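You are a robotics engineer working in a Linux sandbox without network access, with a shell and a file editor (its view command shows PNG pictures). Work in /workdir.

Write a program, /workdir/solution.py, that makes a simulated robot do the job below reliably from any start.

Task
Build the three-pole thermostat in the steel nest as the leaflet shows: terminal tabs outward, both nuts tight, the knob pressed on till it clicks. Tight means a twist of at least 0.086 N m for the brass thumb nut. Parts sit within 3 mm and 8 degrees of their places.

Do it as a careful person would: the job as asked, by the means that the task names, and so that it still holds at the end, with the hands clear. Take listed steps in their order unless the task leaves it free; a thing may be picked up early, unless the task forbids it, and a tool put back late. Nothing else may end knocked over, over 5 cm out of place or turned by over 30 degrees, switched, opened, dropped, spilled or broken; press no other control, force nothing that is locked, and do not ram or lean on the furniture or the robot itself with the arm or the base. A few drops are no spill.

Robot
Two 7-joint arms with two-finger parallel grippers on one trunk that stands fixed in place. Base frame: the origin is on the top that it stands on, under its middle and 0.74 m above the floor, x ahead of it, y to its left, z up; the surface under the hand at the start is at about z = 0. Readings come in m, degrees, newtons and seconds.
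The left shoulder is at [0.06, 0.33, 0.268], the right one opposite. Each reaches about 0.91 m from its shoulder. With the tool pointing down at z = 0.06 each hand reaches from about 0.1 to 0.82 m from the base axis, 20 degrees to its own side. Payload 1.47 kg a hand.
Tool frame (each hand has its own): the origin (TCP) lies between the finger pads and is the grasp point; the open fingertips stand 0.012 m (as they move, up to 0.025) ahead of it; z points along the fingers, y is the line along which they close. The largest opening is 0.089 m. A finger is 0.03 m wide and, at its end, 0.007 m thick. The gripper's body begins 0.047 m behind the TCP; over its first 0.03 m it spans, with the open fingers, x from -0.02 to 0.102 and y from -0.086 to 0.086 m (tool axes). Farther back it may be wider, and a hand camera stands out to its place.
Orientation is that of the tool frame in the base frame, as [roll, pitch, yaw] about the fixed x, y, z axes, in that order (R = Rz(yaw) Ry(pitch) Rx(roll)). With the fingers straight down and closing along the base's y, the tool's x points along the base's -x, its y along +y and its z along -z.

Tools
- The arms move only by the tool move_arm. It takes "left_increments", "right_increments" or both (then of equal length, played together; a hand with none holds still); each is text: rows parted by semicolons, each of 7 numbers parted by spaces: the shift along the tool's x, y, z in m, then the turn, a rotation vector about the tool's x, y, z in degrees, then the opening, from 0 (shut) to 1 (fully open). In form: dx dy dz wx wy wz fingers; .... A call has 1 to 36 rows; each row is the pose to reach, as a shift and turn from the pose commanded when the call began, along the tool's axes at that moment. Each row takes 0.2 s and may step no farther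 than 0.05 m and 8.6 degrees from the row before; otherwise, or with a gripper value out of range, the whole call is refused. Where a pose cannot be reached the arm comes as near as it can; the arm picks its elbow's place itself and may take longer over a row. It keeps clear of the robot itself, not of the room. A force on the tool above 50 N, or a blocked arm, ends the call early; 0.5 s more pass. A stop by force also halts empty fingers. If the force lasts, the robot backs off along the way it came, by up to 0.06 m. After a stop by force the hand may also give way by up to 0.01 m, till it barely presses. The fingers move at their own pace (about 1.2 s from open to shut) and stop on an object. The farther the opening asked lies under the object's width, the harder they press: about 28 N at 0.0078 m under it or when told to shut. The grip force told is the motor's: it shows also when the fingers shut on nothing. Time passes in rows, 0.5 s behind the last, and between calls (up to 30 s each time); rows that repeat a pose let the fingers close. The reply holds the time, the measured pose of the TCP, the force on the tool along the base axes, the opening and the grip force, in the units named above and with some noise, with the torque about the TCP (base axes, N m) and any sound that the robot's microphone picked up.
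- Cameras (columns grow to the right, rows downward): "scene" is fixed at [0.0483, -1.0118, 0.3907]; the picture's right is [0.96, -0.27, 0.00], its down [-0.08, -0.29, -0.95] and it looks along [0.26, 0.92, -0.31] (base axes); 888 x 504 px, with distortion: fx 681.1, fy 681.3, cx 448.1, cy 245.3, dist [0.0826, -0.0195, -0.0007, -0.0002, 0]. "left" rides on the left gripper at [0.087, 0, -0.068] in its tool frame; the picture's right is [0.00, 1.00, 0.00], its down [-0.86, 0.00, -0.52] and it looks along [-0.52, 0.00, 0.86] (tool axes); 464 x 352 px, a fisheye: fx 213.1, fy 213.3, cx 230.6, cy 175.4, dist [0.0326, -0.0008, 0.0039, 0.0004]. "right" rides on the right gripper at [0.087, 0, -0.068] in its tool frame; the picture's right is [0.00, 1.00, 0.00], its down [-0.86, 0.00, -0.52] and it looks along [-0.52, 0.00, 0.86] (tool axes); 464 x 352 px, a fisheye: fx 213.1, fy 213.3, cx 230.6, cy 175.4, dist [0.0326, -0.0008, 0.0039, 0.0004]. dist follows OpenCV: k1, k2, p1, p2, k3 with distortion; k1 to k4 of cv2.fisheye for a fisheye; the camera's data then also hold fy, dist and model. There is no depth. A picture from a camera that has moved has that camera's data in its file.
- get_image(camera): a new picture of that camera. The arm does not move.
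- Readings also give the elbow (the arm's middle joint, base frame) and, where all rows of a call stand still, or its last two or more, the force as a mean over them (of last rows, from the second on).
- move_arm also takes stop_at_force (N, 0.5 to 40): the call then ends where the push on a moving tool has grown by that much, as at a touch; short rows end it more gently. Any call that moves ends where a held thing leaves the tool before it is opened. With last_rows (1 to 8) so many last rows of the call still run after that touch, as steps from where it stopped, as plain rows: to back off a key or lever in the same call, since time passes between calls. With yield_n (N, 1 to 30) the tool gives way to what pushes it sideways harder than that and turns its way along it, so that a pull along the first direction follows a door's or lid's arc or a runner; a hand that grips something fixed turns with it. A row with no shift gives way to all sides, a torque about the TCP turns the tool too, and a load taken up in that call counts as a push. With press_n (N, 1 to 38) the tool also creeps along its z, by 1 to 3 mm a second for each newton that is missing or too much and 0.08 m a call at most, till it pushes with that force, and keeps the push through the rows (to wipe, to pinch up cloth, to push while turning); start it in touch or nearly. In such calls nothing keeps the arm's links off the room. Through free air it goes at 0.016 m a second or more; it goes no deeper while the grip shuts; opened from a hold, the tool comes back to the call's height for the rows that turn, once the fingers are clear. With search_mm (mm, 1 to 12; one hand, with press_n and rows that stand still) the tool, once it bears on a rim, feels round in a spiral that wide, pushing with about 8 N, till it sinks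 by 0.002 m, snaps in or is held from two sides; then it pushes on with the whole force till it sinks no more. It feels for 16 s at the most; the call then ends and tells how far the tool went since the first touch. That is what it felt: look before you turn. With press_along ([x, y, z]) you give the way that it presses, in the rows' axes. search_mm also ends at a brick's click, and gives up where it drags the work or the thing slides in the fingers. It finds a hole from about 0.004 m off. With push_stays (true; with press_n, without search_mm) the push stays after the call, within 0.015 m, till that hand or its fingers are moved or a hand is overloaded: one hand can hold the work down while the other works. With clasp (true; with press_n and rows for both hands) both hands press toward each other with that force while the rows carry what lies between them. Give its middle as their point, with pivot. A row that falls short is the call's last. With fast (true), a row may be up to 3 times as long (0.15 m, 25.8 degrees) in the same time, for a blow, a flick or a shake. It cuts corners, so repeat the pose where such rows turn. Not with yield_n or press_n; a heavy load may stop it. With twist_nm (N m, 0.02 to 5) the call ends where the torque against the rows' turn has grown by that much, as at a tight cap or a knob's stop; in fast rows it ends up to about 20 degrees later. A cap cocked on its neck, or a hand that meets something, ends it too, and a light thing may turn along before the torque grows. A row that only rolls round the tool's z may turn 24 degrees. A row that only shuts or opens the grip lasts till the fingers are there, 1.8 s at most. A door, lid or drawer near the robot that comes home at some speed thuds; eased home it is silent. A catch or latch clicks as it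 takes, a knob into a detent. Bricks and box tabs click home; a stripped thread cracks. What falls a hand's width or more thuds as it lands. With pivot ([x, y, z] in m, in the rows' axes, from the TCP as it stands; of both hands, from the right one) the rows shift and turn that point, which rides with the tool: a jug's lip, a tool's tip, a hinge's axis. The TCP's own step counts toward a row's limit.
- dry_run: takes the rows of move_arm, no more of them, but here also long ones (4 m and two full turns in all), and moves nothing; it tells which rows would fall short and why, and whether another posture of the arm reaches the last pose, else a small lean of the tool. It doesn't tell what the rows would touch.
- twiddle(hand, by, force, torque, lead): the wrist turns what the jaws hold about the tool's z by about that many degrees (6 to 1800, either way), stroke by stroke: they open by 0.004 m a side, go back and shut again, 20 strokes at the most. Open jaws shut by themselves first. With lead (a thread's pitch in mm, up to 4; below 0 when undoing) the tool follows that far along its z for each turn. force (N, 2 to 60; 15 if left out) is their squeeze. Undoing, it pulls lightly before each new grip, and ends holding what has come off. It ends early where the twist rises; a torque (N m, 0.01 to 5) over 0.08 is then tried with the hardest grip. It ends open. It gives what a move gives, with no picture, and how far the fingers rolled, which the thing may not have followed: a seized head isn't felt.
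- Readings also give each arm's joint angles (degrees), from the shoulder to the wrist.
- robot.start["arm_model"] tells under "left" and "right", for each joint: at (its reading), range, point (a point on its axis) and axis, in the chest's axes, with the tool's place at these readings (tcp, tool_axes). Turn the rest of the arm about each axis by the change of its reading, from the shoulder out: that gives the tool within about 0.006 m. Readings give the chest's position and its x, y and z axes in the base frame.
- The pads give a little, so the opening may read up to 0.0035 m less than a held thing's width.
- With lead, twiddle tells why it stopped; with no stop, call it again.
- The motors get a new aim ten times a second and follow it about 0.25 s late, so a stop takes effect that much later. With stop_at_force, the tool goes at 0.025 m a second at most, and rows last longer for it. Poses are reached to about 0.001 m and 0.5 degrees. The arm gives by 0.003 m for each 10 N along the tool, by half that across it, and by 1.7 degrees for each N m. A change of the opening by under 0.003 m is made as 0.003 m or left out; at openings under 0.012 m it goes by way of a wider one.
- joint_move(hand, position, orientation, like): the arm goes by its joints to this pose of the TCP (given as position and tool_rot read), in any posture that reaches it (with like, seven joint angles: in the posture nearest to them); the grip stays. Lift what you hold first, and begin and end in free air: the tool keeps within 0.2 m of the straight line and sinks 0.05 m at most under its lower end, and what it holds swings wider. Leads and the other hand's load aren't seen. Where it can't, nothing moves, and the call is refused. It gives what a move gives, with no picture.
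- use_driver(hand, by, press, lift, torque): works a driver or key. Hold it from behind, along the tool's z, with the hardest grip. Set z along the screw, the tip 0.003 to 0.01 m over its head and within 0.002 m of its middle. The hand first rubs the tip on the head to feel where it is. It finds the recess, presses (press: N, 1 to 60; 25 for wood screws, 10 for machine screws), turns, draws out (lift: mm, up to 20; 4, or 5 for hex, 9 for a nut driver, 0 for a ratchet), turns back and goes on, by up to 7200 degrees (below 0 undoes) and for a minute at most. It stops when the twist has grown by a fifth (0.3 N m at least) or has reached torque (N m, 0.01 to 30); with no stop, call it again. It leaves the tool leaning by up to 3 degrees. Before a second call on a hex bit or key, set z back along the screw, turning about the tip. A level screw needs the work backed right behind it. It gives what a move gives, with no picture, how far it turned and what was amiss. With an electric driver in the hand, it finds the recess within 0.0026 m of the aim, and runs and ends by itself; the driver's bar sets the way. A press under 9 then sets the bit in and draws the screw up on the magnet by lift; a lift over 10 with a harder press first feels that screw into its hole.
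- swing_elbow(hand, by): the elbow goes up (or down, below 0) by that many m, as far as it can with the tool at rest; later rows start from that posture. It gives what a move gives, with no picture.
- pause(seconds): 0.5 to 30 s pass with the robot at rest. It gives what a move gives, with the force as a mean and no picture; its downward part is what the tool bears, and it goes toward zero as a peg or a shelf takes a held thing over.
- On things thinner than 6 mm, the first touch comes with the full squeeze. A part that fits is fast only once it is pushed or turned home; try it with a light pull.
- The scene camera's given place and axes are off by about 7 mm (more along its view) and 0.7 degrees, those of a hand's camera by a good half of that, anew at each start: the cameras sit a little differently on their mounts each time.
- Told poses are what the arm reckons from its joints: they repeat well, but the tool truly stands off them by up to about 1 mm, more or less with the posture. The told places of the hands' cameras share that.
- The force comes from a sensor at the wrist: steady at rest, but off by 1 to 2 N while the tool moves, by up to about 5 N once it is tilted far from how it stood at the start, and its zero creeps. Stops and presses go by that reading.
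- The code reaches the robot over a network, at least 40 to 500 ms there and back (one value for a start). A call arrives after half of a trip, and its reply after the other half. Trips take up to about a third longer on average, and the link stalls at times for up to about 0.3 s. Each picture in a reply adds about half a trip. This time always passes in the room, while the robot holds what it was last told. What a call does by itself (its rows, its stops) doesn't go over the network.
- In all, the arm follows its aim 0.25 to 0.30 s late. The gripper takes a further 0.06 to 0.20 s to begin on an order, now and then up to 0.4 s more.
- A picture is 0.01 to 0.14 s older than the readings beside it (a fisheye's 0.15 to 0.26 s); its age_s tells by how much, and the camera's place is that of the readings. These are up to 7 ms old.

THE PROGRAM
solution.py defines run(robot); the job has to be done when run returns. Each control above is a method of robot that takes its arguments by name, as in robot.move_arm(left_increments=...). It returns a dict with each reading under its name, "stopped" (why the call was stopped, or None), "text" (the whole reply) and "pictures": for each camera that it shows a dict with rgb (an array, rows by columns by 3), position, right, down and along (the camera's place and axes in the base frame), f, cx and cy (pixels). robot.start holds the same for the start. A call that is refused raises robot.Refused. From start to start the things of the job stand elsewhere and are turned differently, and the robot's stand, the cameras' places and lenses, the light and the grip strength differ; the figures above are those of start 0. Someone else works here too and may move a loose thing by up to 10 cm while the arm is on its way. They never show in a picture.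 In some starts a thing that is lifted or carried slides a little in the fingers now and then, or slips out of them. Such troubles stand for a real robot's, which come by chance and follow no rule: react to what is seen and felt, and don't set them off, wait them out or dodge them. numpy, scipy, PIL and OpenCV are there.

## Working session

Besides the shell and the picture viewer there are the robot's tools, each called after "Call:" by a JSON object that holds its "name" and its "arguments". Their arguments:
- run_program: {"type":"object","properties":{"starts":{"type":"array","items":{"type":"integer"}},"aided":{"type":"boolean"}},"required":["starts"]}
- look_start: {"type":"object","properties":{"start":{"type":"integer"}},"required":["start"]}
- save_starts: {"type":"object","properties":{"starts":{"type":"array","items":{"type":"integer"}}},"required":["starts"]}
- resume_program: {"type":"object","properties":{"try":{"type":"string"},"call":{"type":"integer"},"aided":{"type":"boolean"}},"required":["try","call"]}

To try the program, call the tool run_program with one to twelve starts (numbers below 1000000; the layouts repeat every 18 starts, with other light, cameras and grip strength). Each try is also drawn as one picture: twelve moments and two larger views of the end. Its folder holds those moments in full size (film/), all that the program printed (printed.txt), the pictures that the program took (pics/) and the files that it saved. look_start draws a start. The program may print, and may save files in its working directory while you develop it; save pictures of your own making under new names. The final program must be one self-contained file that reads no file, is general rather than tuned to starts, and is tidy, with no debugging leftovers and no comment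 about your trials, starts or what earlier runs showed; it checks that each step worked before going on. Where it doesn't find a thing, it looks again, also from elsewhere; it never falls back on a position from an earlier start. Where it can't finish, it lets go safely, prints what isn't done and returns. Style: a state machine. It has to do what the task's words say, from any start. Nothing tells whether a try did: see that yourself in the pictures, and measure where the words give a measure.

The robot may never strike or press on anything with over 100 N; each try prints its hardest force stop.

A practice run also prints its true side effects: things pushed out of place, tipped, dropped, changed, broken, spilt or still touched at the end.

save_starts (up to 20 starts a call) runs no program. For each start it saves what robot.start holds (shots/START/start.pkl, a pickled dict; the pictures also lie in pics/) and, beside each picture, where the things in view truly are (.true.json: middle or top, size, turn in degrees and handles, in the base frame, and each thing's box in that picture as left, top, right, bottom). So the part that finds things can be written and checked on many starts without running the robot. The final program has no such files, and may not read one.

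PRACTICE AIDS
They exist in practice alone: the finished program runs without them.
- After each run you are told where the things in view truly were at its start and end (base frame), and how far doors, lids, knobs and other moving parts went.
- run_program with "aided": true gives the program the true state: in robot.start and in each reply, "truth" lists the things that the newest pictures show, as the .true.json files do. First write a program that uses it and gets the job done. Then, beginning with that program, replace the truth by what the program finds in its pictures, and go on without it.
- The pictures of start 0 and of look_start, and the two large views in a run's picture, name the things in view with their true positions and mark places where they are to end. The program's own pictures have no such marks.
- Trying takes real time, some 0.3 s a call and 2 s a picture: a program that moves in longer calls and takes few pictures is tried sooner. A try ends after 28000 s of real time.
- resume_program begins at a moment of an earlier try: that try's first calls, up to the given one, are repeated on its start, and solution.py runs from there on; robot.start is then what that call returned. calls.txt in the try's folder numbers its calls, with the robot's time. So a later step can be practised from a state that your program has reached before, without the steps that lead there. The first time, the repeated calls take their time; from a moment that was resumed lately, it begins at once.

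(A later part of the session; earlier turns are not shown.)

```bash
cd /workdir/dev; cat job.py
```

```text
from bench import *
from collections import Counter

MOST_TRIES = {"orient": 5, "search": 36, "approach": 20, "align": 14, "insert": 7, "check": 8, "tighten": 4, "click": 4,
              "inspect": 16, "recover": 12}
HOVER = 12.0
PECKING_RADII = (1.1, 1.8, 0.8, 2.4)
NUT_TORQUE, NUT_LEVEL, THREAD_PITCH, LEAST_RUN, LONGEST_RUN = 0.14, 5.5, 0.8, 1950, 3300
KNOB_PUSHES = (12, 21, 29, 36, 42, 47)


class Job:
    """The state machine: each state is a method that returns the next one."""

    def __init__(self, robot):
        self.link = Link(robot)
        self.arms = [Arm(self.link, name) for name in ("left", "right")]
        self.bench, self.todo, self.tries = Bench(self.arms), list(STEPS), Counter()
        self.overviews = [(arm, arm.view_of(arm.first_picture)) for arm in self.arms]
        self.uncalibrated, self.arm, self.plan = list(self.arms), self.arms[0], None
        self.hints, self.offset, self.seat, self.source = [], frame(), frame(), frame()
        self.mishaps, self.given_up = 0, False

    def run(self, state):
        while state:
            self.tries[state.__name__] += 1
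            if self.tries[state.__name__] > MOST_TRIES.get(state.__name__, np.inf):
                state = self.report if self.given_up else self.give_up
            log("==", state.__name__, self.todo[0].name if self.todo else "")  #dev
            DEV["state"] = state.__name__  #dev
            try:
                state = state()
            except Trouble as trouble:
                print(f"{state.__name__}: {trouble}")
                log("TROUBLE", trouble)  #dev
                state = self.recover

    @property
    def step(self):
        return self.todo[0]

    def park(self, arm):
        if not arm.parked:
            self.bench.space(arm, travelling=True).travel(arm.chain.forward(arm.rest), FULL_OPENING)
            arm.parked = True

    def bring(self, arm, goal, opening):
        """Clear the other arm away and take this one to the goal."""
        self.park(self.bench.other(arm))
        self.arm = arm
        self.bench.shunned.append((arm, goal))
        self.bench.space(arm, travelling=True).travel(goal, opening)
        self.bench.shunned.pop()

    def orient(self):
        """Find the nest and the leaflet, whose side tells which way round the thermostat is built."""
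        views = [view for _, view in self.overviews]
        nest = find_nest(views)
        layout = nest and find_leaflet(views, nest)
        if layout:
            self.bench.lay_out(*layout)
            return self.calibrate
        for arm in self.arms:
            turn = (35, -70, 105, -140, 0)[self.tries["orient"] - 1]
            arm.go(raised(arm.aim, max(0, 460 - arm.aim[2, 3])) @ frame(yaw=turn))
            self.overviews.append((arm, arm.look()))
        return self.orient

    def calibrate(self):
        """Measure a camera's mount from the fingers' outline against the bright nest."""
        bench, nest = self.bench, self.bench.nest
        arm = min(self.uncalibrated, key=lambda arm: np.linalg.norm(arm.pose[:3, 3] - nest.place))
        self.bring(arm, bench.over_nest(arm, 250), FULL_OPENING)
        view, mount = arm.look(), arm.mount
        if len(self.uncalibrated) == 2:
            seen = (find_nest([view]) or nest).pose
            nest.pose = seen @ frame(yaw=180 * (apart(seen, nest.pose)[1] > 90))
            bench.take_in(arm, view)
        self.bring(arm, bench.over_nest(arm, 50), FULL_OPENING)
        bench.shunned.append((arm, arm.aim))
        close_view = arm.calibrate(nest.solids)
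        views = [view for owner, view in self.overviews if owner is arm] + [view, close_view]
        for view in views:
            view.pose = view.tool @ arm.mount
        found = fit(views[-2:], NEST.solids, nest.pose, (5, 5, 0.01, 0.01, 0.01, 2))
        log("nest", to_twist(inv(nest.pose) @ found.pose), found.quality)  #dev
        if found.quality < 0.5:
            arm.mount = mount
            raise Trouble("the nest is not where it was seen")
        nest.pose = found.pose
        if len(self.uncalibrated) == 2:
            bench.loose = []
        for view in views[:-1]:
            bench.take_in(arm, view)
        self.uncalibrated.remove(arm)
        bench.shunned.clear()
        return self.calibrate if self.uncalibrated else self.choose

    def choose(self):
        """Plan how to fetch the next part."""
        if self.given_up or not self.todo:
            return self.withdraw
        bench = self.bench
        log(show(bench.loose))  #dev
        if is_near(bench.nest.place, bench.suspects, NEST_RADIUS):
            return self.inspect
        crowding = [thing for thing in bench.parts if bench.from_nest(thing.place) < NEST_RADIUS
                    and (thing.fallen or thing.kind in (BRACKET, NUT, KNOB))]
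        due = [thing for thing in bench.parts if thing.kind is self.step.kind]
        self.plan = bench.plan(self.step, crowding) or bench.plan(self.step, due)
        return self.approach if self.plan else self.inspect if bench.suspects else self.search

    def search(self):
        """Look at the nearest stretch of the bench that has not been seen well."""
        bench = self.bench
        self.hints = self.hints or bench.expect(self.step.kind)
        spot, height = bench.next_spot(self.hints)
        viewpoint = bench.viewpoint(spot, height, 7.0 * self.tries["search"])
        log("search", spot, height, viewpoint is not None)  #dev
        if viewpoint:
            self.bring(*viewpoint, FULL_OPENING)
            view = self.arm.look()
            bench.take_in(self.arm, view)
            bench.add_suspects(self.arm, view, self.step.kind)
            bench.suspects.sort(key=lambda place: -min(np.linalg.norm(place - hint) for hint in self.hints))
            log("suspects", np.round(bench.suspects).tolist())  #dev
        return self.choose

    def inspect(self):
        """Look at a doubtful place from three sides, to learn what is there and how it lies."""
        bench, spot, views = self.bench, self.bench.suspects.pop(), []
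        while len(views) < 3 and (viewpoint := bench.close_up(spot, [view.eye for view in views])):
            self.bring(*viewpoint, FULL_OPENING)
            views.append(self.arm.look())
            bench.take_in(self.arm, views[-1])
        bench.study(spot, self.step.kind, views)
        return self.choose

    def doubt(self, thing):
        """Have the place of a thing inspected next."""
        self.bench.suspects.append(np.array([*thing.middle[:2], max(0, thing.cloud[:, 2].min())]))
        return self.inspect

    def approach(self):
        """Hover over the part and look at it from near by."""
        plan, arm, bench = self.plan, self.plan.arm, self.bench
        tool = plan.thing.pose @ plan.hold
        rise = max(plan.thing.cloud[:, 2].max() + 25, 52) - lowest(placed(hand_volume(plan.opening), tool))
        log("plan", arm.name, show([plan.thing]), plan.grip and plan.grip[1:], plan.opening, "cost", plan.cost, plan.turn, to_twist(plan.goal), "leans", *[np.degrees(np.arctan2(T[2, 0], -T[2, 2])).round() for T in (tool, plan.goal @ plan.hold)])  #dev
        self.bring(arm, drawn_back(tool, rise), plan.opening)
        if plan.thing.fallen:
            self.source = plan.goal
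            if not bench.still_lies(plan.thing, arm.look()):
                return self.doubt(plan.thing)
            return self.grasp if plan.grip else self.drag
        thing = bench.take_in(arm, arm.look(), plan.thing)
        log("shown", show([thing] if thing else []), thing and getattr(thing, "info", None))  #dev
        if not thing:
            self.hints = [plan.thing.place, *(self.hints or bench.expect(self.step.kind))]
            bench.forget(plan.thing.place, 130)
            return self.doubt(plan.thing) if is_near(plan.thing.place, [place for _, place in bench.upsets], 25) else self.choose
        if not bench.is_clear(thing):
            return self.doubt(thing)
        self.plan, self.source = bench.plan(self.step, [thing]), thing.pose
        if not self.plan:
            return self.choose
        distance, angle = apart(thing.pose @ self.plan.hold, tool)
        if self.plan.arm is not arm or distance > 12 or angle > 20:
            return self.approach
        return self.grasp if self.plan.grip else self.drag

    def miss(self, kind, place):
        """Note that a part has gone astray near this place."""
        self.bench.upset(kind, place * (1, 1, 0))
        self.hints = []

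    def drag(self):
        """Draw a part out of a place that is too cramped to grip it there."""
        plan, arm = self.plan, self.arm
        arm.feel(raised(plan.thing.pose @ plan.hold, -3), 3, step=3)
        arm.follow(line(arm.aim, frame(plan.goal[:3, 3] - plan.thing.place) @ arm.aim, 2.5), press_n=3)
        arm.aim = arm.pose
        arm.go(raised(arm.aim, 50))
        self.bench.take_away(plan.thing)
        self.miss(plan.thing.kind, plan.thing.place)
        return self.doubt(Thing(plan.thing.kind, plan.goal))

    def grasp(self):
        plan, arm = self.plan, self.arm
        tool = plan.thing.pose @ plan.hold
        arm.opening = plan.opening
        arm.go(drawn_back(tool, max(0, (arm.aim - tool)[2, 3])))
        arm.go(drawn_back(tool, max(4, plan.thing.cloud[:, 2].max() + 4 - lowest(placed(hand_volume(plan.opening), tool)))))
        blocked = arm.feel(tool, 9, step=3) and apart(arm.pose, tool)[0] > 2.5
        if not blocked:
            arm.grip(0)
        log("width", arm.width, "tool off", to_twist(inv(tool) @ arm.pose))  #dev
        if blocked or abs(arm.width - plan.grip.width + 0.5) > 2.5:
            self.bench.shunned.append((arm, tool))
            self.bench.take_away(plan.thing)
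            self.miss(plan.thing.kind, plan.thing.place)
            raise Trouble(f"the fingers did not get hold of the {plan.thing.kind.name}")
        aside = (inv(arm.pose) @ plan.thing.pose - inv(plan.hold))[:3, 3] * (1, 0, 1)
        arm.load = Thing(plan.thing.kind, frame(aside) @ inv(plan.hold))
        self.bench.take_away(plan.thing)
        self.mishaps = 0
        return self.carry

    def locate_load(self, view):
        arm = self.arm
        held = find_load(view, arm.load, arm.width, solids_of(self.bench.assembly + self.bench.loose))
        log("held", to_twist(inv(view.tool) @ held.pose @ inv(arm.load.pose)), held.quality, held.count)  #dev
        if held.quality > 0.35:
            arm.load.pose = inv(view.tool) @ held.pose

    def carry(self):
        arm, plan = self.arm, self.plan
        self.bring(arm, raised(plan.goal @ inv(arm.load.pose), 50 if plan.turn is None else self.step.entry + HOVER), 0)
        self.make_sure_of_load()
        return self.set_down if plan.turn is None else self.align

    def make_sure_of_load(self):
        if self.arm.width < self.plan.grip.width - 4:
            raise Trouble(f"the {self.arm.load.kind.name} has left the fingers")

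    def locate_seat(self, view, part_pose):
        base = self.bench.fitted(self.step.base)[0]
        self.offset = self.bench.register(view, base, placed(self.step.kind.solids, part_pose))
        self.seat = self.offset @ base.pose @ self.step.seat @ frame(yaw=self.plan.turn)

    def align(self):
        """See how the part sits in the fingers and where its seat is, and bring the one over the other."""
        arm, step = self.arm, self.step
        view = arm.look()
        self.make_sure_of_load()
        self.locate_load(view)
        self.locate_seat(view, view.tool @ arm.load.pose)
        error = to_twist(inv(self.seat) @ view.tool @ arm.load.pose)
        log("correction", error)  #dev
        if np.linalg.norm(error[:2]) < 2.5 and np.linalg.norm(error[3:]) < 2:
            return self.insert
        arm.go(raised(self.seat @ inv(arm.load.pose), step.entry + HOVER))
        return self.align

    def height_of_load(self):
        return (inv(self.seat) @ self.arm.pose @ self.arm.load.pose)[2, 3]

    def touch(self, aside):
        """Lift the part a little and lower it, shifted aside, till it bears; returns its height over the seat."""
        arm, height = self.arm, self.height_of_load()
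        tool, lift = self.seat @ inv(arm.load.pose) @ frame(aside), np.clip(self.step.entry + HOVER - height, 0, 5)
        arm.move([raised(arm.aim, lift), raised(tool, height + lift)])
        lifted = self.height_of_load() - height  #dev
        arm.feel(raised(tool, -10), 6)
        first = self.height_of_load()  #dev
        height = (inv(self.seat) @ arm.press(8) @ arm.load.pose)[2, 3]
        log("touch", aside[:2], "lift %.1f: %.1f %.1f %.1f" % (lifted, first, height, self.height_of_load()), "off", (inv(self.seat) @ arm.pose @ arm.load.pose)[:2, 3], "F", arm.force)  #dev
        self.make_sure_of_load()
        return height

    def insert(self):
        """Lower the part into its seat; while it lands on the rim, try again a little to each side."""
        arm, step, attempt = self.arm, self.step, self.tries["insert"] - 1
        self.link.sounds.clear()
        if step.kind in (TERMINAL, BRIDGE, NUT):
            slide = self.touch(3 * (-1) ** attempt * Y) - step.entry
            arm.load.pose = frame(slide * Z) @ arm.load.pose
        ring = rot(Z, np.array([0, 120, 240, 60, 180, 300]) + 30 * attempt) @ X * PECKING_RADII[attempt % 4]
        for aside in (np.zeros(3), *ring):
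            if self.touch(aside) < step.short + min(3.0, (step.entry - step.short) / 2):
                return self.tighten if step.kind is NUT else self.release
        arm.go(raised(arm.aim, step.entry + HOVER - self.height_of_load()))
        if attempt == 2:
            return self.put_aside
        return self.align

    def turn_nut(self, way, **options):
        """Twiddle one way till something stops it; returns what that was and how far the fingers rolled.
        Each run begins at a level where the fingers clear the bracket and still reach a nut that is right down."""
        arm, grip, stopped, rolled = self.arm, self.step.grip, None, 0.0
        level = self.bench.seat(self.step)[2, 3] + NUT_LEVEL + fingertip(grip.width)
        while not stopped and rolled < LONGEST_RUN:
            arm.grip(grip.width + self.step.release)
            arm.aim = arm.pose
            arm.go(raised(arm.aim, level - arm.aim[2, 3]))
            log("level", arm.pose[2, 3] - level)  #dev
            stopped = arm.use("twiddle", by=1800 * way, lead=THREAD_PITCH * way, **options)
            rolled += max(abs(self.link.latest.get("fingers rolled", 0)), 100)
        arm.opening = arm.width
        log("rolled", rolled)  #dev
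        return stopped or "", rolled

    def tighten(self):
        """Run the nut down its thread till the wrist feels the torque; undo one that binds or does not take."""
        arm, plan = self.arm, self.plan
        arm.load = None
        stopped, rolled = self.turn_nut(1, torque=NUT_TORQUE)
        if "torque" in stopped and rolled > LEAST_RUN:
            return self.release
        if "come off" not in self.turn_nut(-1)[0]:
            return self.tighten
        arm.grip(0)
        if arm.feel(raised(arm.aim, HOVER + 2), 4):
            return self.tighten
        arm.load = Thing(NUT, inv(plan.hold))
        self.plan = plan._replace(turn=plan.turn + yaw_of(inv(self.seat) @ arm.pose @ arm.load.pose))
        return self.turn_over if "torque" not in stopped and self.bench.is_upset(self.source[:3, 3]) else self.align

    def turn_over(self):
        """A nut that has fallen and does not take lies on its other face, which looks the same."""
        self.arm.load.pose, self.source = self.arm.load.pose @ OTHER_FACE, self.source @ OTHER_FACE
        self.plan = self.plan._replace(goal=self.plan.goal @ OTHER_FACE, hold=inv(self.arm.load.pose))
        return self.put_aside

    def release(self):
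        arm, step = self.arm, self.step
        arm.grip(self.plan.grip.width + step.release)
        arm.load = None
        arm.go(raised(arm.aim, step.kind.height - self.plan.grip.tip + 12))
        return self.click if step.kind is KNOB else self.check

    def click(self):
        """Press on the knob with shut fingers, harder and harder, till it snaps home."""
        arm = self.arm
        top = self.seat @ self.plan.hold
        top[:3, 3] = apply(self.seat, (0, 0, KNOB.height + fingertip(0)))
        arm.opening = 0
        arm.go(raised(top, 12))
        arm.grip(0)
        zero = arm.force
        arm.feel(raised(top, -6), 4)
        for push in KNOB_PUSHES:
            force = arm.force - zero
            shift = frame((force[0] / 3.5, force[1] / 3.5, (force[2] - push - 3 * self.tries["click"] + 3) / 2.6))
            if self.link.heard("snap") or arm.follow(line(arm.aim, shift @ arm.aim, 1.5) + [shift @ arm.aim] * 2):
                break
            log("push", push, arm.force - zero, (arm.pose - top)[:3, 3])  #dev
        arm.go(raised(arm.aim, 45))
        arm.opening = 60
        arm.go(raised(top, 18))
        return self.check if self.link.heard("snap") else self.click

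    def check(self):
        """See that the part sits in its seat; in doubt look again from elsewhere, then take it up anew."""
        arm, step, bench = self.arm, self.step, self.bench
        view = arm.look()
        self.locate_seat(view, self.seat)
        others = placed(solids_of(bench.assembly), self.offset)
        found = max((fit([view], step.kind.solids, raised(self.seat, height), (0.4, 0.4, 2, 1, 1, 2), others,
                         reaches=(5, 3, 2, 2)) for height in (0, 3, 6)), key=lambda found: found.quality)
        log("seated", to_twist(inv(self.seat) @ found.pose), found.quality, found.count)  #dev
        if found.quality > 0.45 and abs((inv(self.seat) @ found.pose)[2, 3]) < min(3.2, 0.55 * step.entry):
            return self.go_on
        log("NOT SEATED")  #dev
        if self.tries["check"] % 2 or step.kind in (NUT, KNOB):
            arm.go(raised(arm.aim, 15))
            arm.go(arm.aim @ frame(yaw=-35 * np.sign(arm.joints[6])))
            return self.check
        if found.quality < 0.45:
            self.miss(step.kind, self.seat[:3, 3])
            raise Trouble(f"the {step.kind.name} is not in its seat")
        self.plan = self.plan._replace(thing=Thing(step.kind, found.pose), opening=self.plan.grip.width + step.release)
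        return self.grasp

    def go_on(self):
        """Count the part to the assembly and turn to the next step."""
        step, bench = self.todo.pop(0), self.bench
        bench.assembly.append(Thing(step.kind, bench.seat(step)))
        bench.shunned.clear()
        bench.suspects.clear()
        self.tries.clear()
        self.hints = []
        return self.choose

    def put_aside(self):
        """Change the plan so that the held part goes to a free place, or else back to where it was taken."""
        self.bench.shunned.append((self.arm, self.plan.goal @ self.plan.hold))
        goal = next(self.bench.free_places(self.plan, self.source[:3, :3]), self.source)
        self.plan = self.plan._replace(goal=goal, turn=None)
        return self.carry

    def set_down(self):
        """Put the part on a free place, to be taken anew."""
        arm, plan = self.arm, self.plan
        tool = plan.goal @ inv(arm.load.pose)
        arm.feel(raised(tool, HOVER + 3), 6, step=5)
        arm.feel(raised(tool, -5), 5)
        if (arm.pose - tool)[2, 3] > 9 and self.mishaps < 5:
            raise Trouble(f"the place for the {arm.load.kind.name} is not free")
        arm.grip(plan.opening)
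        thing, arm.load = Thing(arm.load.kind, plan.goal), None
        thing.fallen = thing.kind.settled([thing.pose])[0] > 6
        if not thing.fallen:
            thing.pose = frame(thing.place * (1, 1, 0) + Z * thing.cloud[:, 2].min(), yaw_of(thing.pose))
        if plan.thing.fallen or thing.fallen:
            self.miss(thing.kind, thing.place)
        self.bench.loose.append(thing)
        return self.doubt(thing) if thing.fallen else self.choose

    def recover(self):
        """With a part in the fingers try again, then put it aside, then put it down; else let go and survey."""
        arm = self.arm
        if arm.load and arm.width > self.plan.grip.width - 4:
            self.mishaps += 1
            arm.grip(0)
            if self.mishaps < 5:
                arm.go(raised(arm.aim, max(0, 110 - arm.aim[2, 3])))
                return self.carry if self.mishaps == 1 else self.put_aside
            held = arm.aim @ arm.load.pose
            self.plan = self.plan._replace(goal=arm.load.kind.resting(held[:3, 3] * (1, 1, 0), held[:3, :3]))
            return self.set_down
        if arm.load:
            self.miss(arm.load.kind, arm.pose[:3, 3])
            self.bench.shunned.clear()
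            arm.load = None
        arm.grip(arm.width + 5)
        arm.go(raised(arm.aim, max(10, 150 - arm.aim[2, 3])))
        arm.grip(FULL_OPENING)
        if self.given_up or not self.todo:
            return self.withdraw
        if self.uncalibrated:
            return self.calibrate if self.bench.assembly else self.orient
        return self.survey

    def survey(self):
        """Look at what has happened. The capsule only lies in its seat, so a falling part may have knocked it out."""
        bench, view = self.bench, self.arm.look()
        over_nest = bench.from_nest(view.tool[:3, 3]) < NEST_RADIUS
        if over_nest and bench.assembly[-1].kind is CAPSULE and not bench.stays_seated(view):
            self.miss(CAPSULE, bench.assembly.pop().place)
            self.todo.insert(0, step_for(CAPSULE))
        bench.take_in(self.arm, view)
        bench.add_suspects(self.arm, view, self.step.kind)
        log("suspects", np.round(bench.suspects).tolist())  #dev
        return self.choose

    def give_up(self):
        self.given_up, self.mishaps = True, 1
        self.tries = Counter(recover=6)
        return self.recover

    def withdraw(self):
        if self.bench.assembly:
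            self.park(self.arm)
        return self.report

    def report(self):
        print("Not done: " + ", ".join(step.name for step in self.todo) if self.todo else "The thermostat is built.")


def run(robot):
    DEV["file"] = open("log.txt", "w")  #dev
    job = Job(robot)
    DEV["job"] = job  #dev
    job.run(job.orient)
```

```bash
cd /workdir/dev; cat tori.py; cat build.py
```

```text
import sys; sys.path.insert(0,'/workdir/dev')
from tools import *
import bench as B, os
from bench import *
from multiprocessing import Pool
FURN=pickle.load(open('/workdir/dev/furn.pkl','rb'))
def one(n):
    out=[]; B.log=lambda *a: out.append(a)
    views=[start_view(n,h) for h in('left','right')]; N,L=FURN[n%18]
    nest=find_nest(views)
    if not nest: return n,'NO NEST'
    e=to_twist(inv(N)@nest.pose); r=find_leaflet(views,nest)
    return n,round(nest.score,2),e[:2].round(),round(float(out[-1][1]),2),r and to_twist(inv(L)@r[1])[[0,1,5]].round()
if __name__=='__main__':
    ns=[int(a) for a in sys.argv[1:]] or sorted((int(a) for a in os.listdir('/workdir/shots')),key=lambda n:(n%18,n))
    with Pool(2) as p:
        R=p.map(one,ns)
    pickle.dump(R,open('/tmp/ori.pkl','wb'))
    for k in range(18):
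        print(k,' '.join('%.2f/%.2f'%(r[1],r[3]) if len(r)>2 else 'NONE' for r in R if r[0]%18==k)[:150], [r for r in R if r[0]%18==k and (len(r)==2 or r[4] is None or abs(r[4]).max()>18 or abs(r[2]).max()>14)])
"""python build.py [final | resume PATH]"""
import sys,re
mode=sys.argv[1] if len(sys.argv)>1 else 'dev'
mods='kin devlog vis parts find kinds arm space steps bench job'.split()
if mode=='final': mods.remove('devlog')
if mode=='exp': mods.append(sys.argv[2])
imports=[];body=[]
for m in mods:
    keep=[]
    for l in open(f'/workdir/dev/{m}.py').read().split('\n'):
        if re.match(r'from \w+ import \*',l) or mode=='final' and l.endswith('#dev'): continue
        if re.match(r'(import |from \S+ import )',l):
            if l not in imports: imports.append(l)
            continue
        keep.append(l)
    body.append('\n'.join(keep).strip('\n'))
head=''
if mode!='final': body.insert(0,'RESUME = %r'%(sys.argv[2] if mode=='resume' else None))
open('/workdir/solution.py','w').write(head+'\n'.join(imports)+'\n\n'+'\n\n\n'.join(body)+'\n')
```

```bash
cd /workdir/dev; cat arm.py space.py
```

```text
from kinds import *
from devlog import *

FULL_OPENING = 88.9
LONGEST_STEP, FREE_STEP, CARRYING_STEP = 48.0, 35.0, 16.0
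GIVE = 0.5


class Trouble(Exception):
    """Something did not go as planned."""


class Link:
    """The robot, its newest readings and what it has heard."""

    def __init__(self, robot):
        self.robot, self.latest, self.sounds = robot, robot.start, []

    def call(self, control, **arguments):
        """Use one of the robot's controls; returns why it was stopped, or None."""
        try:
            self.latest = getattr(self.robot, control)(**arguments)
        except self.robot.Refused as refusal:
            raise Trouble(f"{control} was refused: {refusal}") from None
        self.sounds += [line for line in self.latest["text"].splitlines() if line.startswith("heard")]
        log_call(self, control, arguments)  #dev
        return self.latest["stopped"]

    def heard(self, sound):
        return any(sound in line for line in self.sounds)


def apart(a, b):
    """The distance and the angle between two poses."""
    twist = to_twist(inv(a) @ b)
    return np.linalg.norm(twist[:3]), np.linalg.norm(twist[3:])


def line(start, end, step):
    """Evenly spaced poses that lead from the start to the end."""
    distance, angle = apart(start, end)
    count, twist = int(max(distance / step, angle / 7)) + 1, to_twist(inv(start) @ end)
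    return [start @ from_twist(twist * k / count) for k in range(1, count + 1)]


class Arm:
    """One arm with its gripper and camera. 'load' is the thing it holds, posed in the tool's frame."""

    def __init__(self, link, name):
        start = link.robot.start
        self.link, self.name, self.first_picture = link, name, start["pictures"][name]
        self.chain = Chain(start["arm_model"][name], np.array(start["chest position"]) * 1000)
        u, _, vt = np.linalg.svd(np.array([self.first_picture[axis] for axis in ("right", "down", "along")]).T)
        self.mount = inv(self.pose) @ frame(np.array(self.first_picture["position"]) * 1000, rotation=u @ vt)
        self.aim, self.opening, self.load = self.pose, FULL_OPENING, None
        self.column, self.rest, self.parked = column_model(*self.chain.shoulder), self.joints, True

    def reading(self, key):
        return np.array(self.link.latest[f"{self.name}_{key}"], float)

    @property
    def pose(self):
        turn = Rotation.from_euler("xyz", self.reading("tool_rot"), degrees=True)
        return frame(self.reading("position") * 1000, rotation=turn.as_matrix())

    @property
    def joints(self):
        return self.reading("joint angles")

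    @property
    def width(self):
        return float(self.reading("gripper_width")) * 1000

    @property
    def force(self):
        return self.reading("wrist_force")

    def limbs(self, joints):
        """The upper arm, the forearm and the wrist as solids."""
        links, points = self.chain.links(joints), self.chain.points
        elbow, wrist, flange = (apply(links[j], points[j]) for j in (3, 4, 6))
        shoulder = points[0] + 170 * unit(elbow - points[0])
        return [rod("unknown", 130, shoulder, elbow + 60 * unit(elbow - shoulder)),
                rod("unknown", 140, elbow, wrist + 45 * unit(wrist - elbow)), rod("unknown", 130, wrist, flange)]

    def solids(self, joints):
        return self.column + self.limbs(joints) + placed(hand_volume(FULL_OPENING), self.chain.forward(joints))

    def follow(self, poses, **options):
        """Play the poses as rows; returns why the motion was stopped, or None."""
        for first in range(0, len(poses), 22):
            rows, before = line(self.aim, poses[first], LONGEST_STEP) + poses[first + 1:first + 22], self.aim
            numbers = [[*(to_twist(inv(before) @ T) / (1000, 1000, 1000, 1, 1, 1)), self.opening / FULL_OPENING]
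                       for T in rows]
            text = ";".join(" ".join(f"{value:.5f}" for value in row) for row in numbers)
            stopped = self.link.call("move_arm", **{f"{self.name}_increments": text}, **options)
            if stopped and "row's line" not in stopped:
                self.aim = self.pose
                return stopped
            if stopped or "press_n" in options:
                way = unit((rows[-1] - before)[:3, 3]) if stopped else before[:3, 2]
                self.aim = frame(way * (way @ (self.pose - before)[:3, 3])) @ before
                return stopped
            self.aim = rows[-1]
            if apart(before, self.aim)[0] > 3:
                self.track()
        return None

    def track(self):
        """Rows count from the commanded pose, which is not told: keep the idea of it near the readings."""
        distance, angle = apart(self.aim, self.pose)
        gain = 0.3 if distance < 2.2 and angle < 1.5 else 1.0
        self.aim = self.aim @ from_twist(gain * to_twist(inv(self.aim) @ self.pose))

    def move(self, poses):
        """Play the poses through free air and come to rest."""
        stopped = self.follow(poses + poses[-1:] * 2)
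        if stopped:
            raise Trouble(stopped)

    def go(self, target):
        self.move(line(self.aim, target, CARRYING_STEP if self.load else FREE_STEP))

    def feel(self, target, force, step=1.5):
        """Move slowly to the target, or till the push has grown by the force; tells whether it touched."""
        return self.follow(line(self.aim, target, step) + [target], stop_at_force=force) is not None

    def press(self, force):
        """Push along the fingers for a moment and ease off again; returns the pose under the push."""
        self.follow([self.aim] * 4, press_n=force)
        pushed, eased = self.pose, self.aim
        self.aim = eased @ frame(GIVE * force * Z)
        self.follow([eased] * 2)
        return pushed

    def grip(self, opening):
        self.opening = float(np.clip(opening, 0, FULL_OPENING))
        self.follow([self.aim] * 3)

    def use(self, control, **arguments):
        """Use a control that leaves the hand at a pose of its own choosing."""
        stopped = self.link.call(control, hand=self.name, **arguments)
        self.aim = self.pose
        return stopped

    def lift_elbow(self, posture):
        """Rows leave the elbow to the arm, which lets it sink to one side: bring it up to where the posture has it."""
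        planned, actual = (apply(self.chain.links(q)[3], self.chain.points[3])[2] for q in (posture, self.joints))
        if planned > actual + 15:
            log("elbow", planned - actual, self.joints.round())  #dev
            stopped = self.link.call("swing_elbow", hand=self.name, by=float(planned - actual) / 1000)
            log("elbow now", stopped, self.joints.round(), apart(self.aim, self.pose))  #dev
            if stopped:
                raise Trouble(stopped)
            self.track()

    def swing(self, target, posture):
        """Take up a posture at the target, if the robot knows a way there."""
        angles = Rotation.from_matrix(target[:3, :3]).as_euler("xyz", degrees=True)
        try:
            stopped = self.use("joint_move", position=(target[:3, 3] / 1000).tolist(), orientation=angles.tolist(),
                               like=posture.tolist())
        except Trouble:
            return
        if stopped:
            raise Trouble(stopped)
        self.aim = target
        self.track()

    def view_of(self, picture):
        return View(picture, self.pose, self.mount, finger_model(self.width) + knuckle_model(self.width))

    def look(self):
        reply = self.link.robot.get_image(camera=self.name)
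        view = self.view_of(reply["pictures"][self.name])
        keep(view, self, reply.get("truth"))  #dev
        return view

    def calibrate(self, background):
        """Find how the camera sits on its mount from the fingers' outline at three openings."""
        views, twist = [], np.zeros(6)
        for opening in (FULL_OPENING, 56, 24):
            self.grip(opening)
            views.append((self.look(), self.width))
        for reach in (14, 10, 7, 5, 4, 3, 2, 2):
            levers, measures = [], []
            for view, width in views:
                view.pose, view.hand = view.tool @ self.mount @ from_twist(twist), placed(knuckle_model(width), view.tool)
                edges = visible_edges(view, placed(finger_model(width), view.tool), background)
                measures.append(measure(view, edges, reach))
                levers.append(-leverage(edges, view.pose))
            offset, weight = np.hstack(measures)
            twist += robust_step(np.vstack(levers), offset, weight, (4, 4, 4, 0.3, 0.3, 0.3), twist, 0.25 * reach)
        log("cal", self.name, twist, np.mean((abs(offset) < 1) & (weight > 0.1)), len(offset))  #dev
        if np.mean((abs(offset) < 1) & (weight > 0.1)) < 0.7:
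            raise Trouble(f"the {self.name} camera does not show the fingers clearly")
        self.mount = self.mount @ from_twist(twist)
        views[-1][0].hand += placed(finger_model(self.width), self.pose)
        return views[-1][0]
from arm import *

ROLLS = np.arange(-170.0, 171.0)
ROOMY, PASSING = 12.0, np.array([7, 5, -10, -5])
LEVELS, STRETCH = (52, 100, 135, 200, 280), 12
LOWEST_JOINTS, HIGHEST_JOINTS = (-180, -180, -100, 36, -90, -30, -160), (180, 180, 100, 177, 90, 180, 160)


def posture_cost(q):
    """How awkward each posture is: a swung elbow, a twisted forearm, a joint near its end."""
    beyond = np.stack([abs(q[:, 0]) - 100, q[:, 3] - 155, 55 - q[:, 3], abs(q[:, 6]) - 135])
    return 0.3 * (abs(q[:, 2]) + abs(q[:, 4])) + np.maximum(beyond, 0).sum(0)


class Space:
    """The points that one arm has to keep clear of: those of the things closely, and nowhere beneath them;
    those of the furniture, the other arm and its own column with a margin each."""

    def __init__(self, arm, things, furniture, other_arm, leeway=0.0):
        overhang = things[things[:, 2] > 50][::2]
        self.things = np.concatenate([things] + [overhang - depth * Z for depth in (15, 30, 45)])
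        self.obstacles = (self.things, 0), (furniture, 14), (other_arm, 55), (surface(arm.column, 18.0), 7)
        self.arm, self.leeway, self.known = arm, leeway, {}

    def room(self, solids):
        """The room between the solids and each sort of obstacle, beyond its margin."""
        reach = np.array([abs(s.pose[:3, :3]) @ s.half for s in solids]) + ROOMY
        middles = np.array([s.pose[:3, 3] for s in solids])
        low, high, rooms = (middles - reach).min(0), (middles + reach).max(0), []
        for points, margin in self.obstacles:
            near = points[np.all((points > low - margin) & (points < high + margin), axis=1)]
            rooms.append(gaps(solids, near, ROOMY + margin).min() - margin if len(near) else ROOMY)
        return np.array(rooms)

    def limb_room(self, joints):
        limbs = self.arm.limbs(joints)
        return np.minimum(self.room(limbs), (lowest(limbs) - 10, 99, 99, 99)) + (0, 0, 0, 18)

    def wrist_height(self, joints):
        """How high the limbs would stay if the hand came straight down to the bench from this posture."""
        return lowest(self.arm.limbs(joints)) - min(self.arm.chain.forward(joints)[2, 3], 170) + 25

    def posture(self, tool):
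        """The easiest joint angles for the tool's pose that keep the limbs clear, with their cost."""
        key = tool.round(2).tobytes()
        guard()  #dev
            self.known[key] = self.easiest(self.arm.chain.postures(tool, ROLLS))

    def easiest(self, q):
        """The best of the postures. With the upper arm upright, the first joint can take over the third's turn."""
        q = q + np.outer(q[:, 2] * (abs(q[:, 1]) < 1.5), (1, 0, -1, 0, 0, 0, 0))
        q = q[np.all((q > LOWEST_JOINTS) & (q < HIGHEST_JOINTS), axis=1)]
        for _ in range(6):
            if not len(q):
                break
            costs = posture_cost(q)
            best = q[np.argmin(costs)]
            if self.wrist_height(best) > 28 and self.limb_room(best).min() > -self.leeway:
                return best, costs.min()
            q = q[abs(q - best).max(1) > 14]
        return None, np.inf

    def cost(self, tool, opening, rise):
        """How awkward it is to work at this pose and to come down to it from a height; infinite if impossible."""
        hand = placed(hand_volume(opening), tool)
        joints, cost = self.posture(tool)
        room = self.room(hand).min() if np.isfinite(cost) and lowest(hand[:2]) > 0 and lowest(hand[2:]) > 2 else -1
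        above = raised(tool, rise)
        if room < 0.3 or self.posture(above)[0] is None or self.room(placed(hand_volume(opening), above)).min() < 0:
            return np.inf, joints
        return cost + 2.5 * (ROOMY - room), joints

    def sweep(self, start, end):
        """Closely spaced postures on the way from one to another."""
        poses = self.arm.chain.forward(np.linspace(start, end, 9))
        distance, angle = 8 * np.max([apart(a, b) for a, b in zip(poses, poses[1:])], axis=0)
        return np.linspace(start, end, int(max(distance / CARRYING_STEP, angle / 6.5)) + 2)

    def room_at(self, joints, hand):
        """The room round the hand and the limbs in a posture, and how low the hand reaches."""
        solids = placed(hand, self.arm.chain.forward(joints))
        return np.minimum(self.room(solids), self.limb_room(joints)), lowest(solids)

    def is_free(self, postures, hand, margins=PASSING):
        """Whether the way keeps the margins and stays above the loose things; it may be as tight as its ends."""
        for room, height in (self.room_at(joints, hand) for joints in (postures[0], postures[-1])):
            margins = np.minimum(margins, room - 2 + (99 * (height < LEVELS[2] - 8), 0, 0, 0))
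        way = (self.room_at(joints, hand) for a, b in zip(postures, postures[1:]) for joints in self.sweep(a, b))
        return all(np.all(room >= margins) and height > LEVELS[0] - 10 for room, height in way)

    def stops_over(self, tool, hand):
        """Poses straight above the tool's from which it may travel, with their postures, the lowest first."""
        rises = sorted({max(0.0, level - lowest(placed(hand, tool))) for level in LEVELS})
        stops = [(raised(tool, rise), self.posture(raised(tool, rise))[0]) for rise in rises]
        if tool is self.arm.aim and rises[0] == 0:
            stops[0] = tool, self.arm.joints
        return [stop for stop in stops if stop[1] is not None]

    def route(self, goal, hand):
        """The stops of a free way from above the hand to above the goal, if need be with the hand drawn in."""
        pairs = list(product(self.stops_over(self.arm.aim, hand), self.stops_over(goal, hand)))
        pairs.sort(key=lambda pair: pair[0][0][2, 3] + pair[1][0][2, 3] + 0.5 * abs(pair[0][0][2, 3] - pair[1][0][2, 3]))
        foot = self.arm.chain.shoulder * (1, 1, 0)
        for hub in (None, (370, 300), (370, 180), (280, 360)):
            for first, last in pairs:
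                hubs = [pointing_down(foot + hub[0] * unit(T[:3, 3] * (1, 1, 0) - foot) + hub[1] * Z,
                                      yaw_of(T @ frame(rotation=rot(X, 180.0)))) for T, _ in (first, last) if hub]
                stops = [first, *((T, self.posture(T)[0]) for T in hubs), last]
                if all(q is not None for _, q in stops) and self.is_free([q for _, q in stops], hand):
                    return zip(*stops)
        raise Trouble(f"no free way for the {self.arm.name} hand")

    def travel(self, goal, opening):
        """Take the hand up, across and down to the goal, with the fingers at the opening when it is there."""
        arm = self.arm
        hand = hand_volume(arm.width) + (arm.load.solids if arm.load else hand_volume(opening))
        route, postures = self.route(goal, hand)
        log("route", arm.name, *[T[:3, 3].round() for T in route], postures[-1].round())  #dev
        arm.parked = False
        if apart(route[0], arm.aim)[0] >= 1:
            arm.go(route[0])
        arm.opening = opening
        way = np.concatenate([self.sweep(a, b)[1:] for a, b in zip(postures, postures[1:])])
        poses = np.concatenate([arm.chain.forward(way)[:-1], [route[-1]]])
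        for stretch in np.array_split(np.arange(len(way)), len(way) // (STRETCH + 1) + 1):
            stops = poses[stretch[::-1 if arm.load else -2][::-1]]
            arm.move([T for a, b in zip([arm.aim, *stops], stops) for T in line(a, b, LONGEST_STEP)])
            arm.lift_elbow(way[stretch[-1]])
        if apart(arm.pose, route[-1])[0] > 4 or abs(arm.joints - postures[-1]).max() > 30 or self.wrist_height(arm.joints) < 22:
            log("posture off by", (arm.joints - postures[-1]).round(), apart(arm.pose, route[-1]))  #dev
            if self.is_free([arm.joints, postures[-1]], hand, PASSING + 4):
                arm.swing(route[-1], postures[-1])
        if apart(arm.aim, goal)[0] > 1.5:
            arm.go(goal)
        distance, angle = apart(arm.pose, goal)
        if distance > 4 or angle > 3 or self.wrist_height(arm.joints) < 15:
            raise Trouble(f"the {arm.name} hand does not get there")
```

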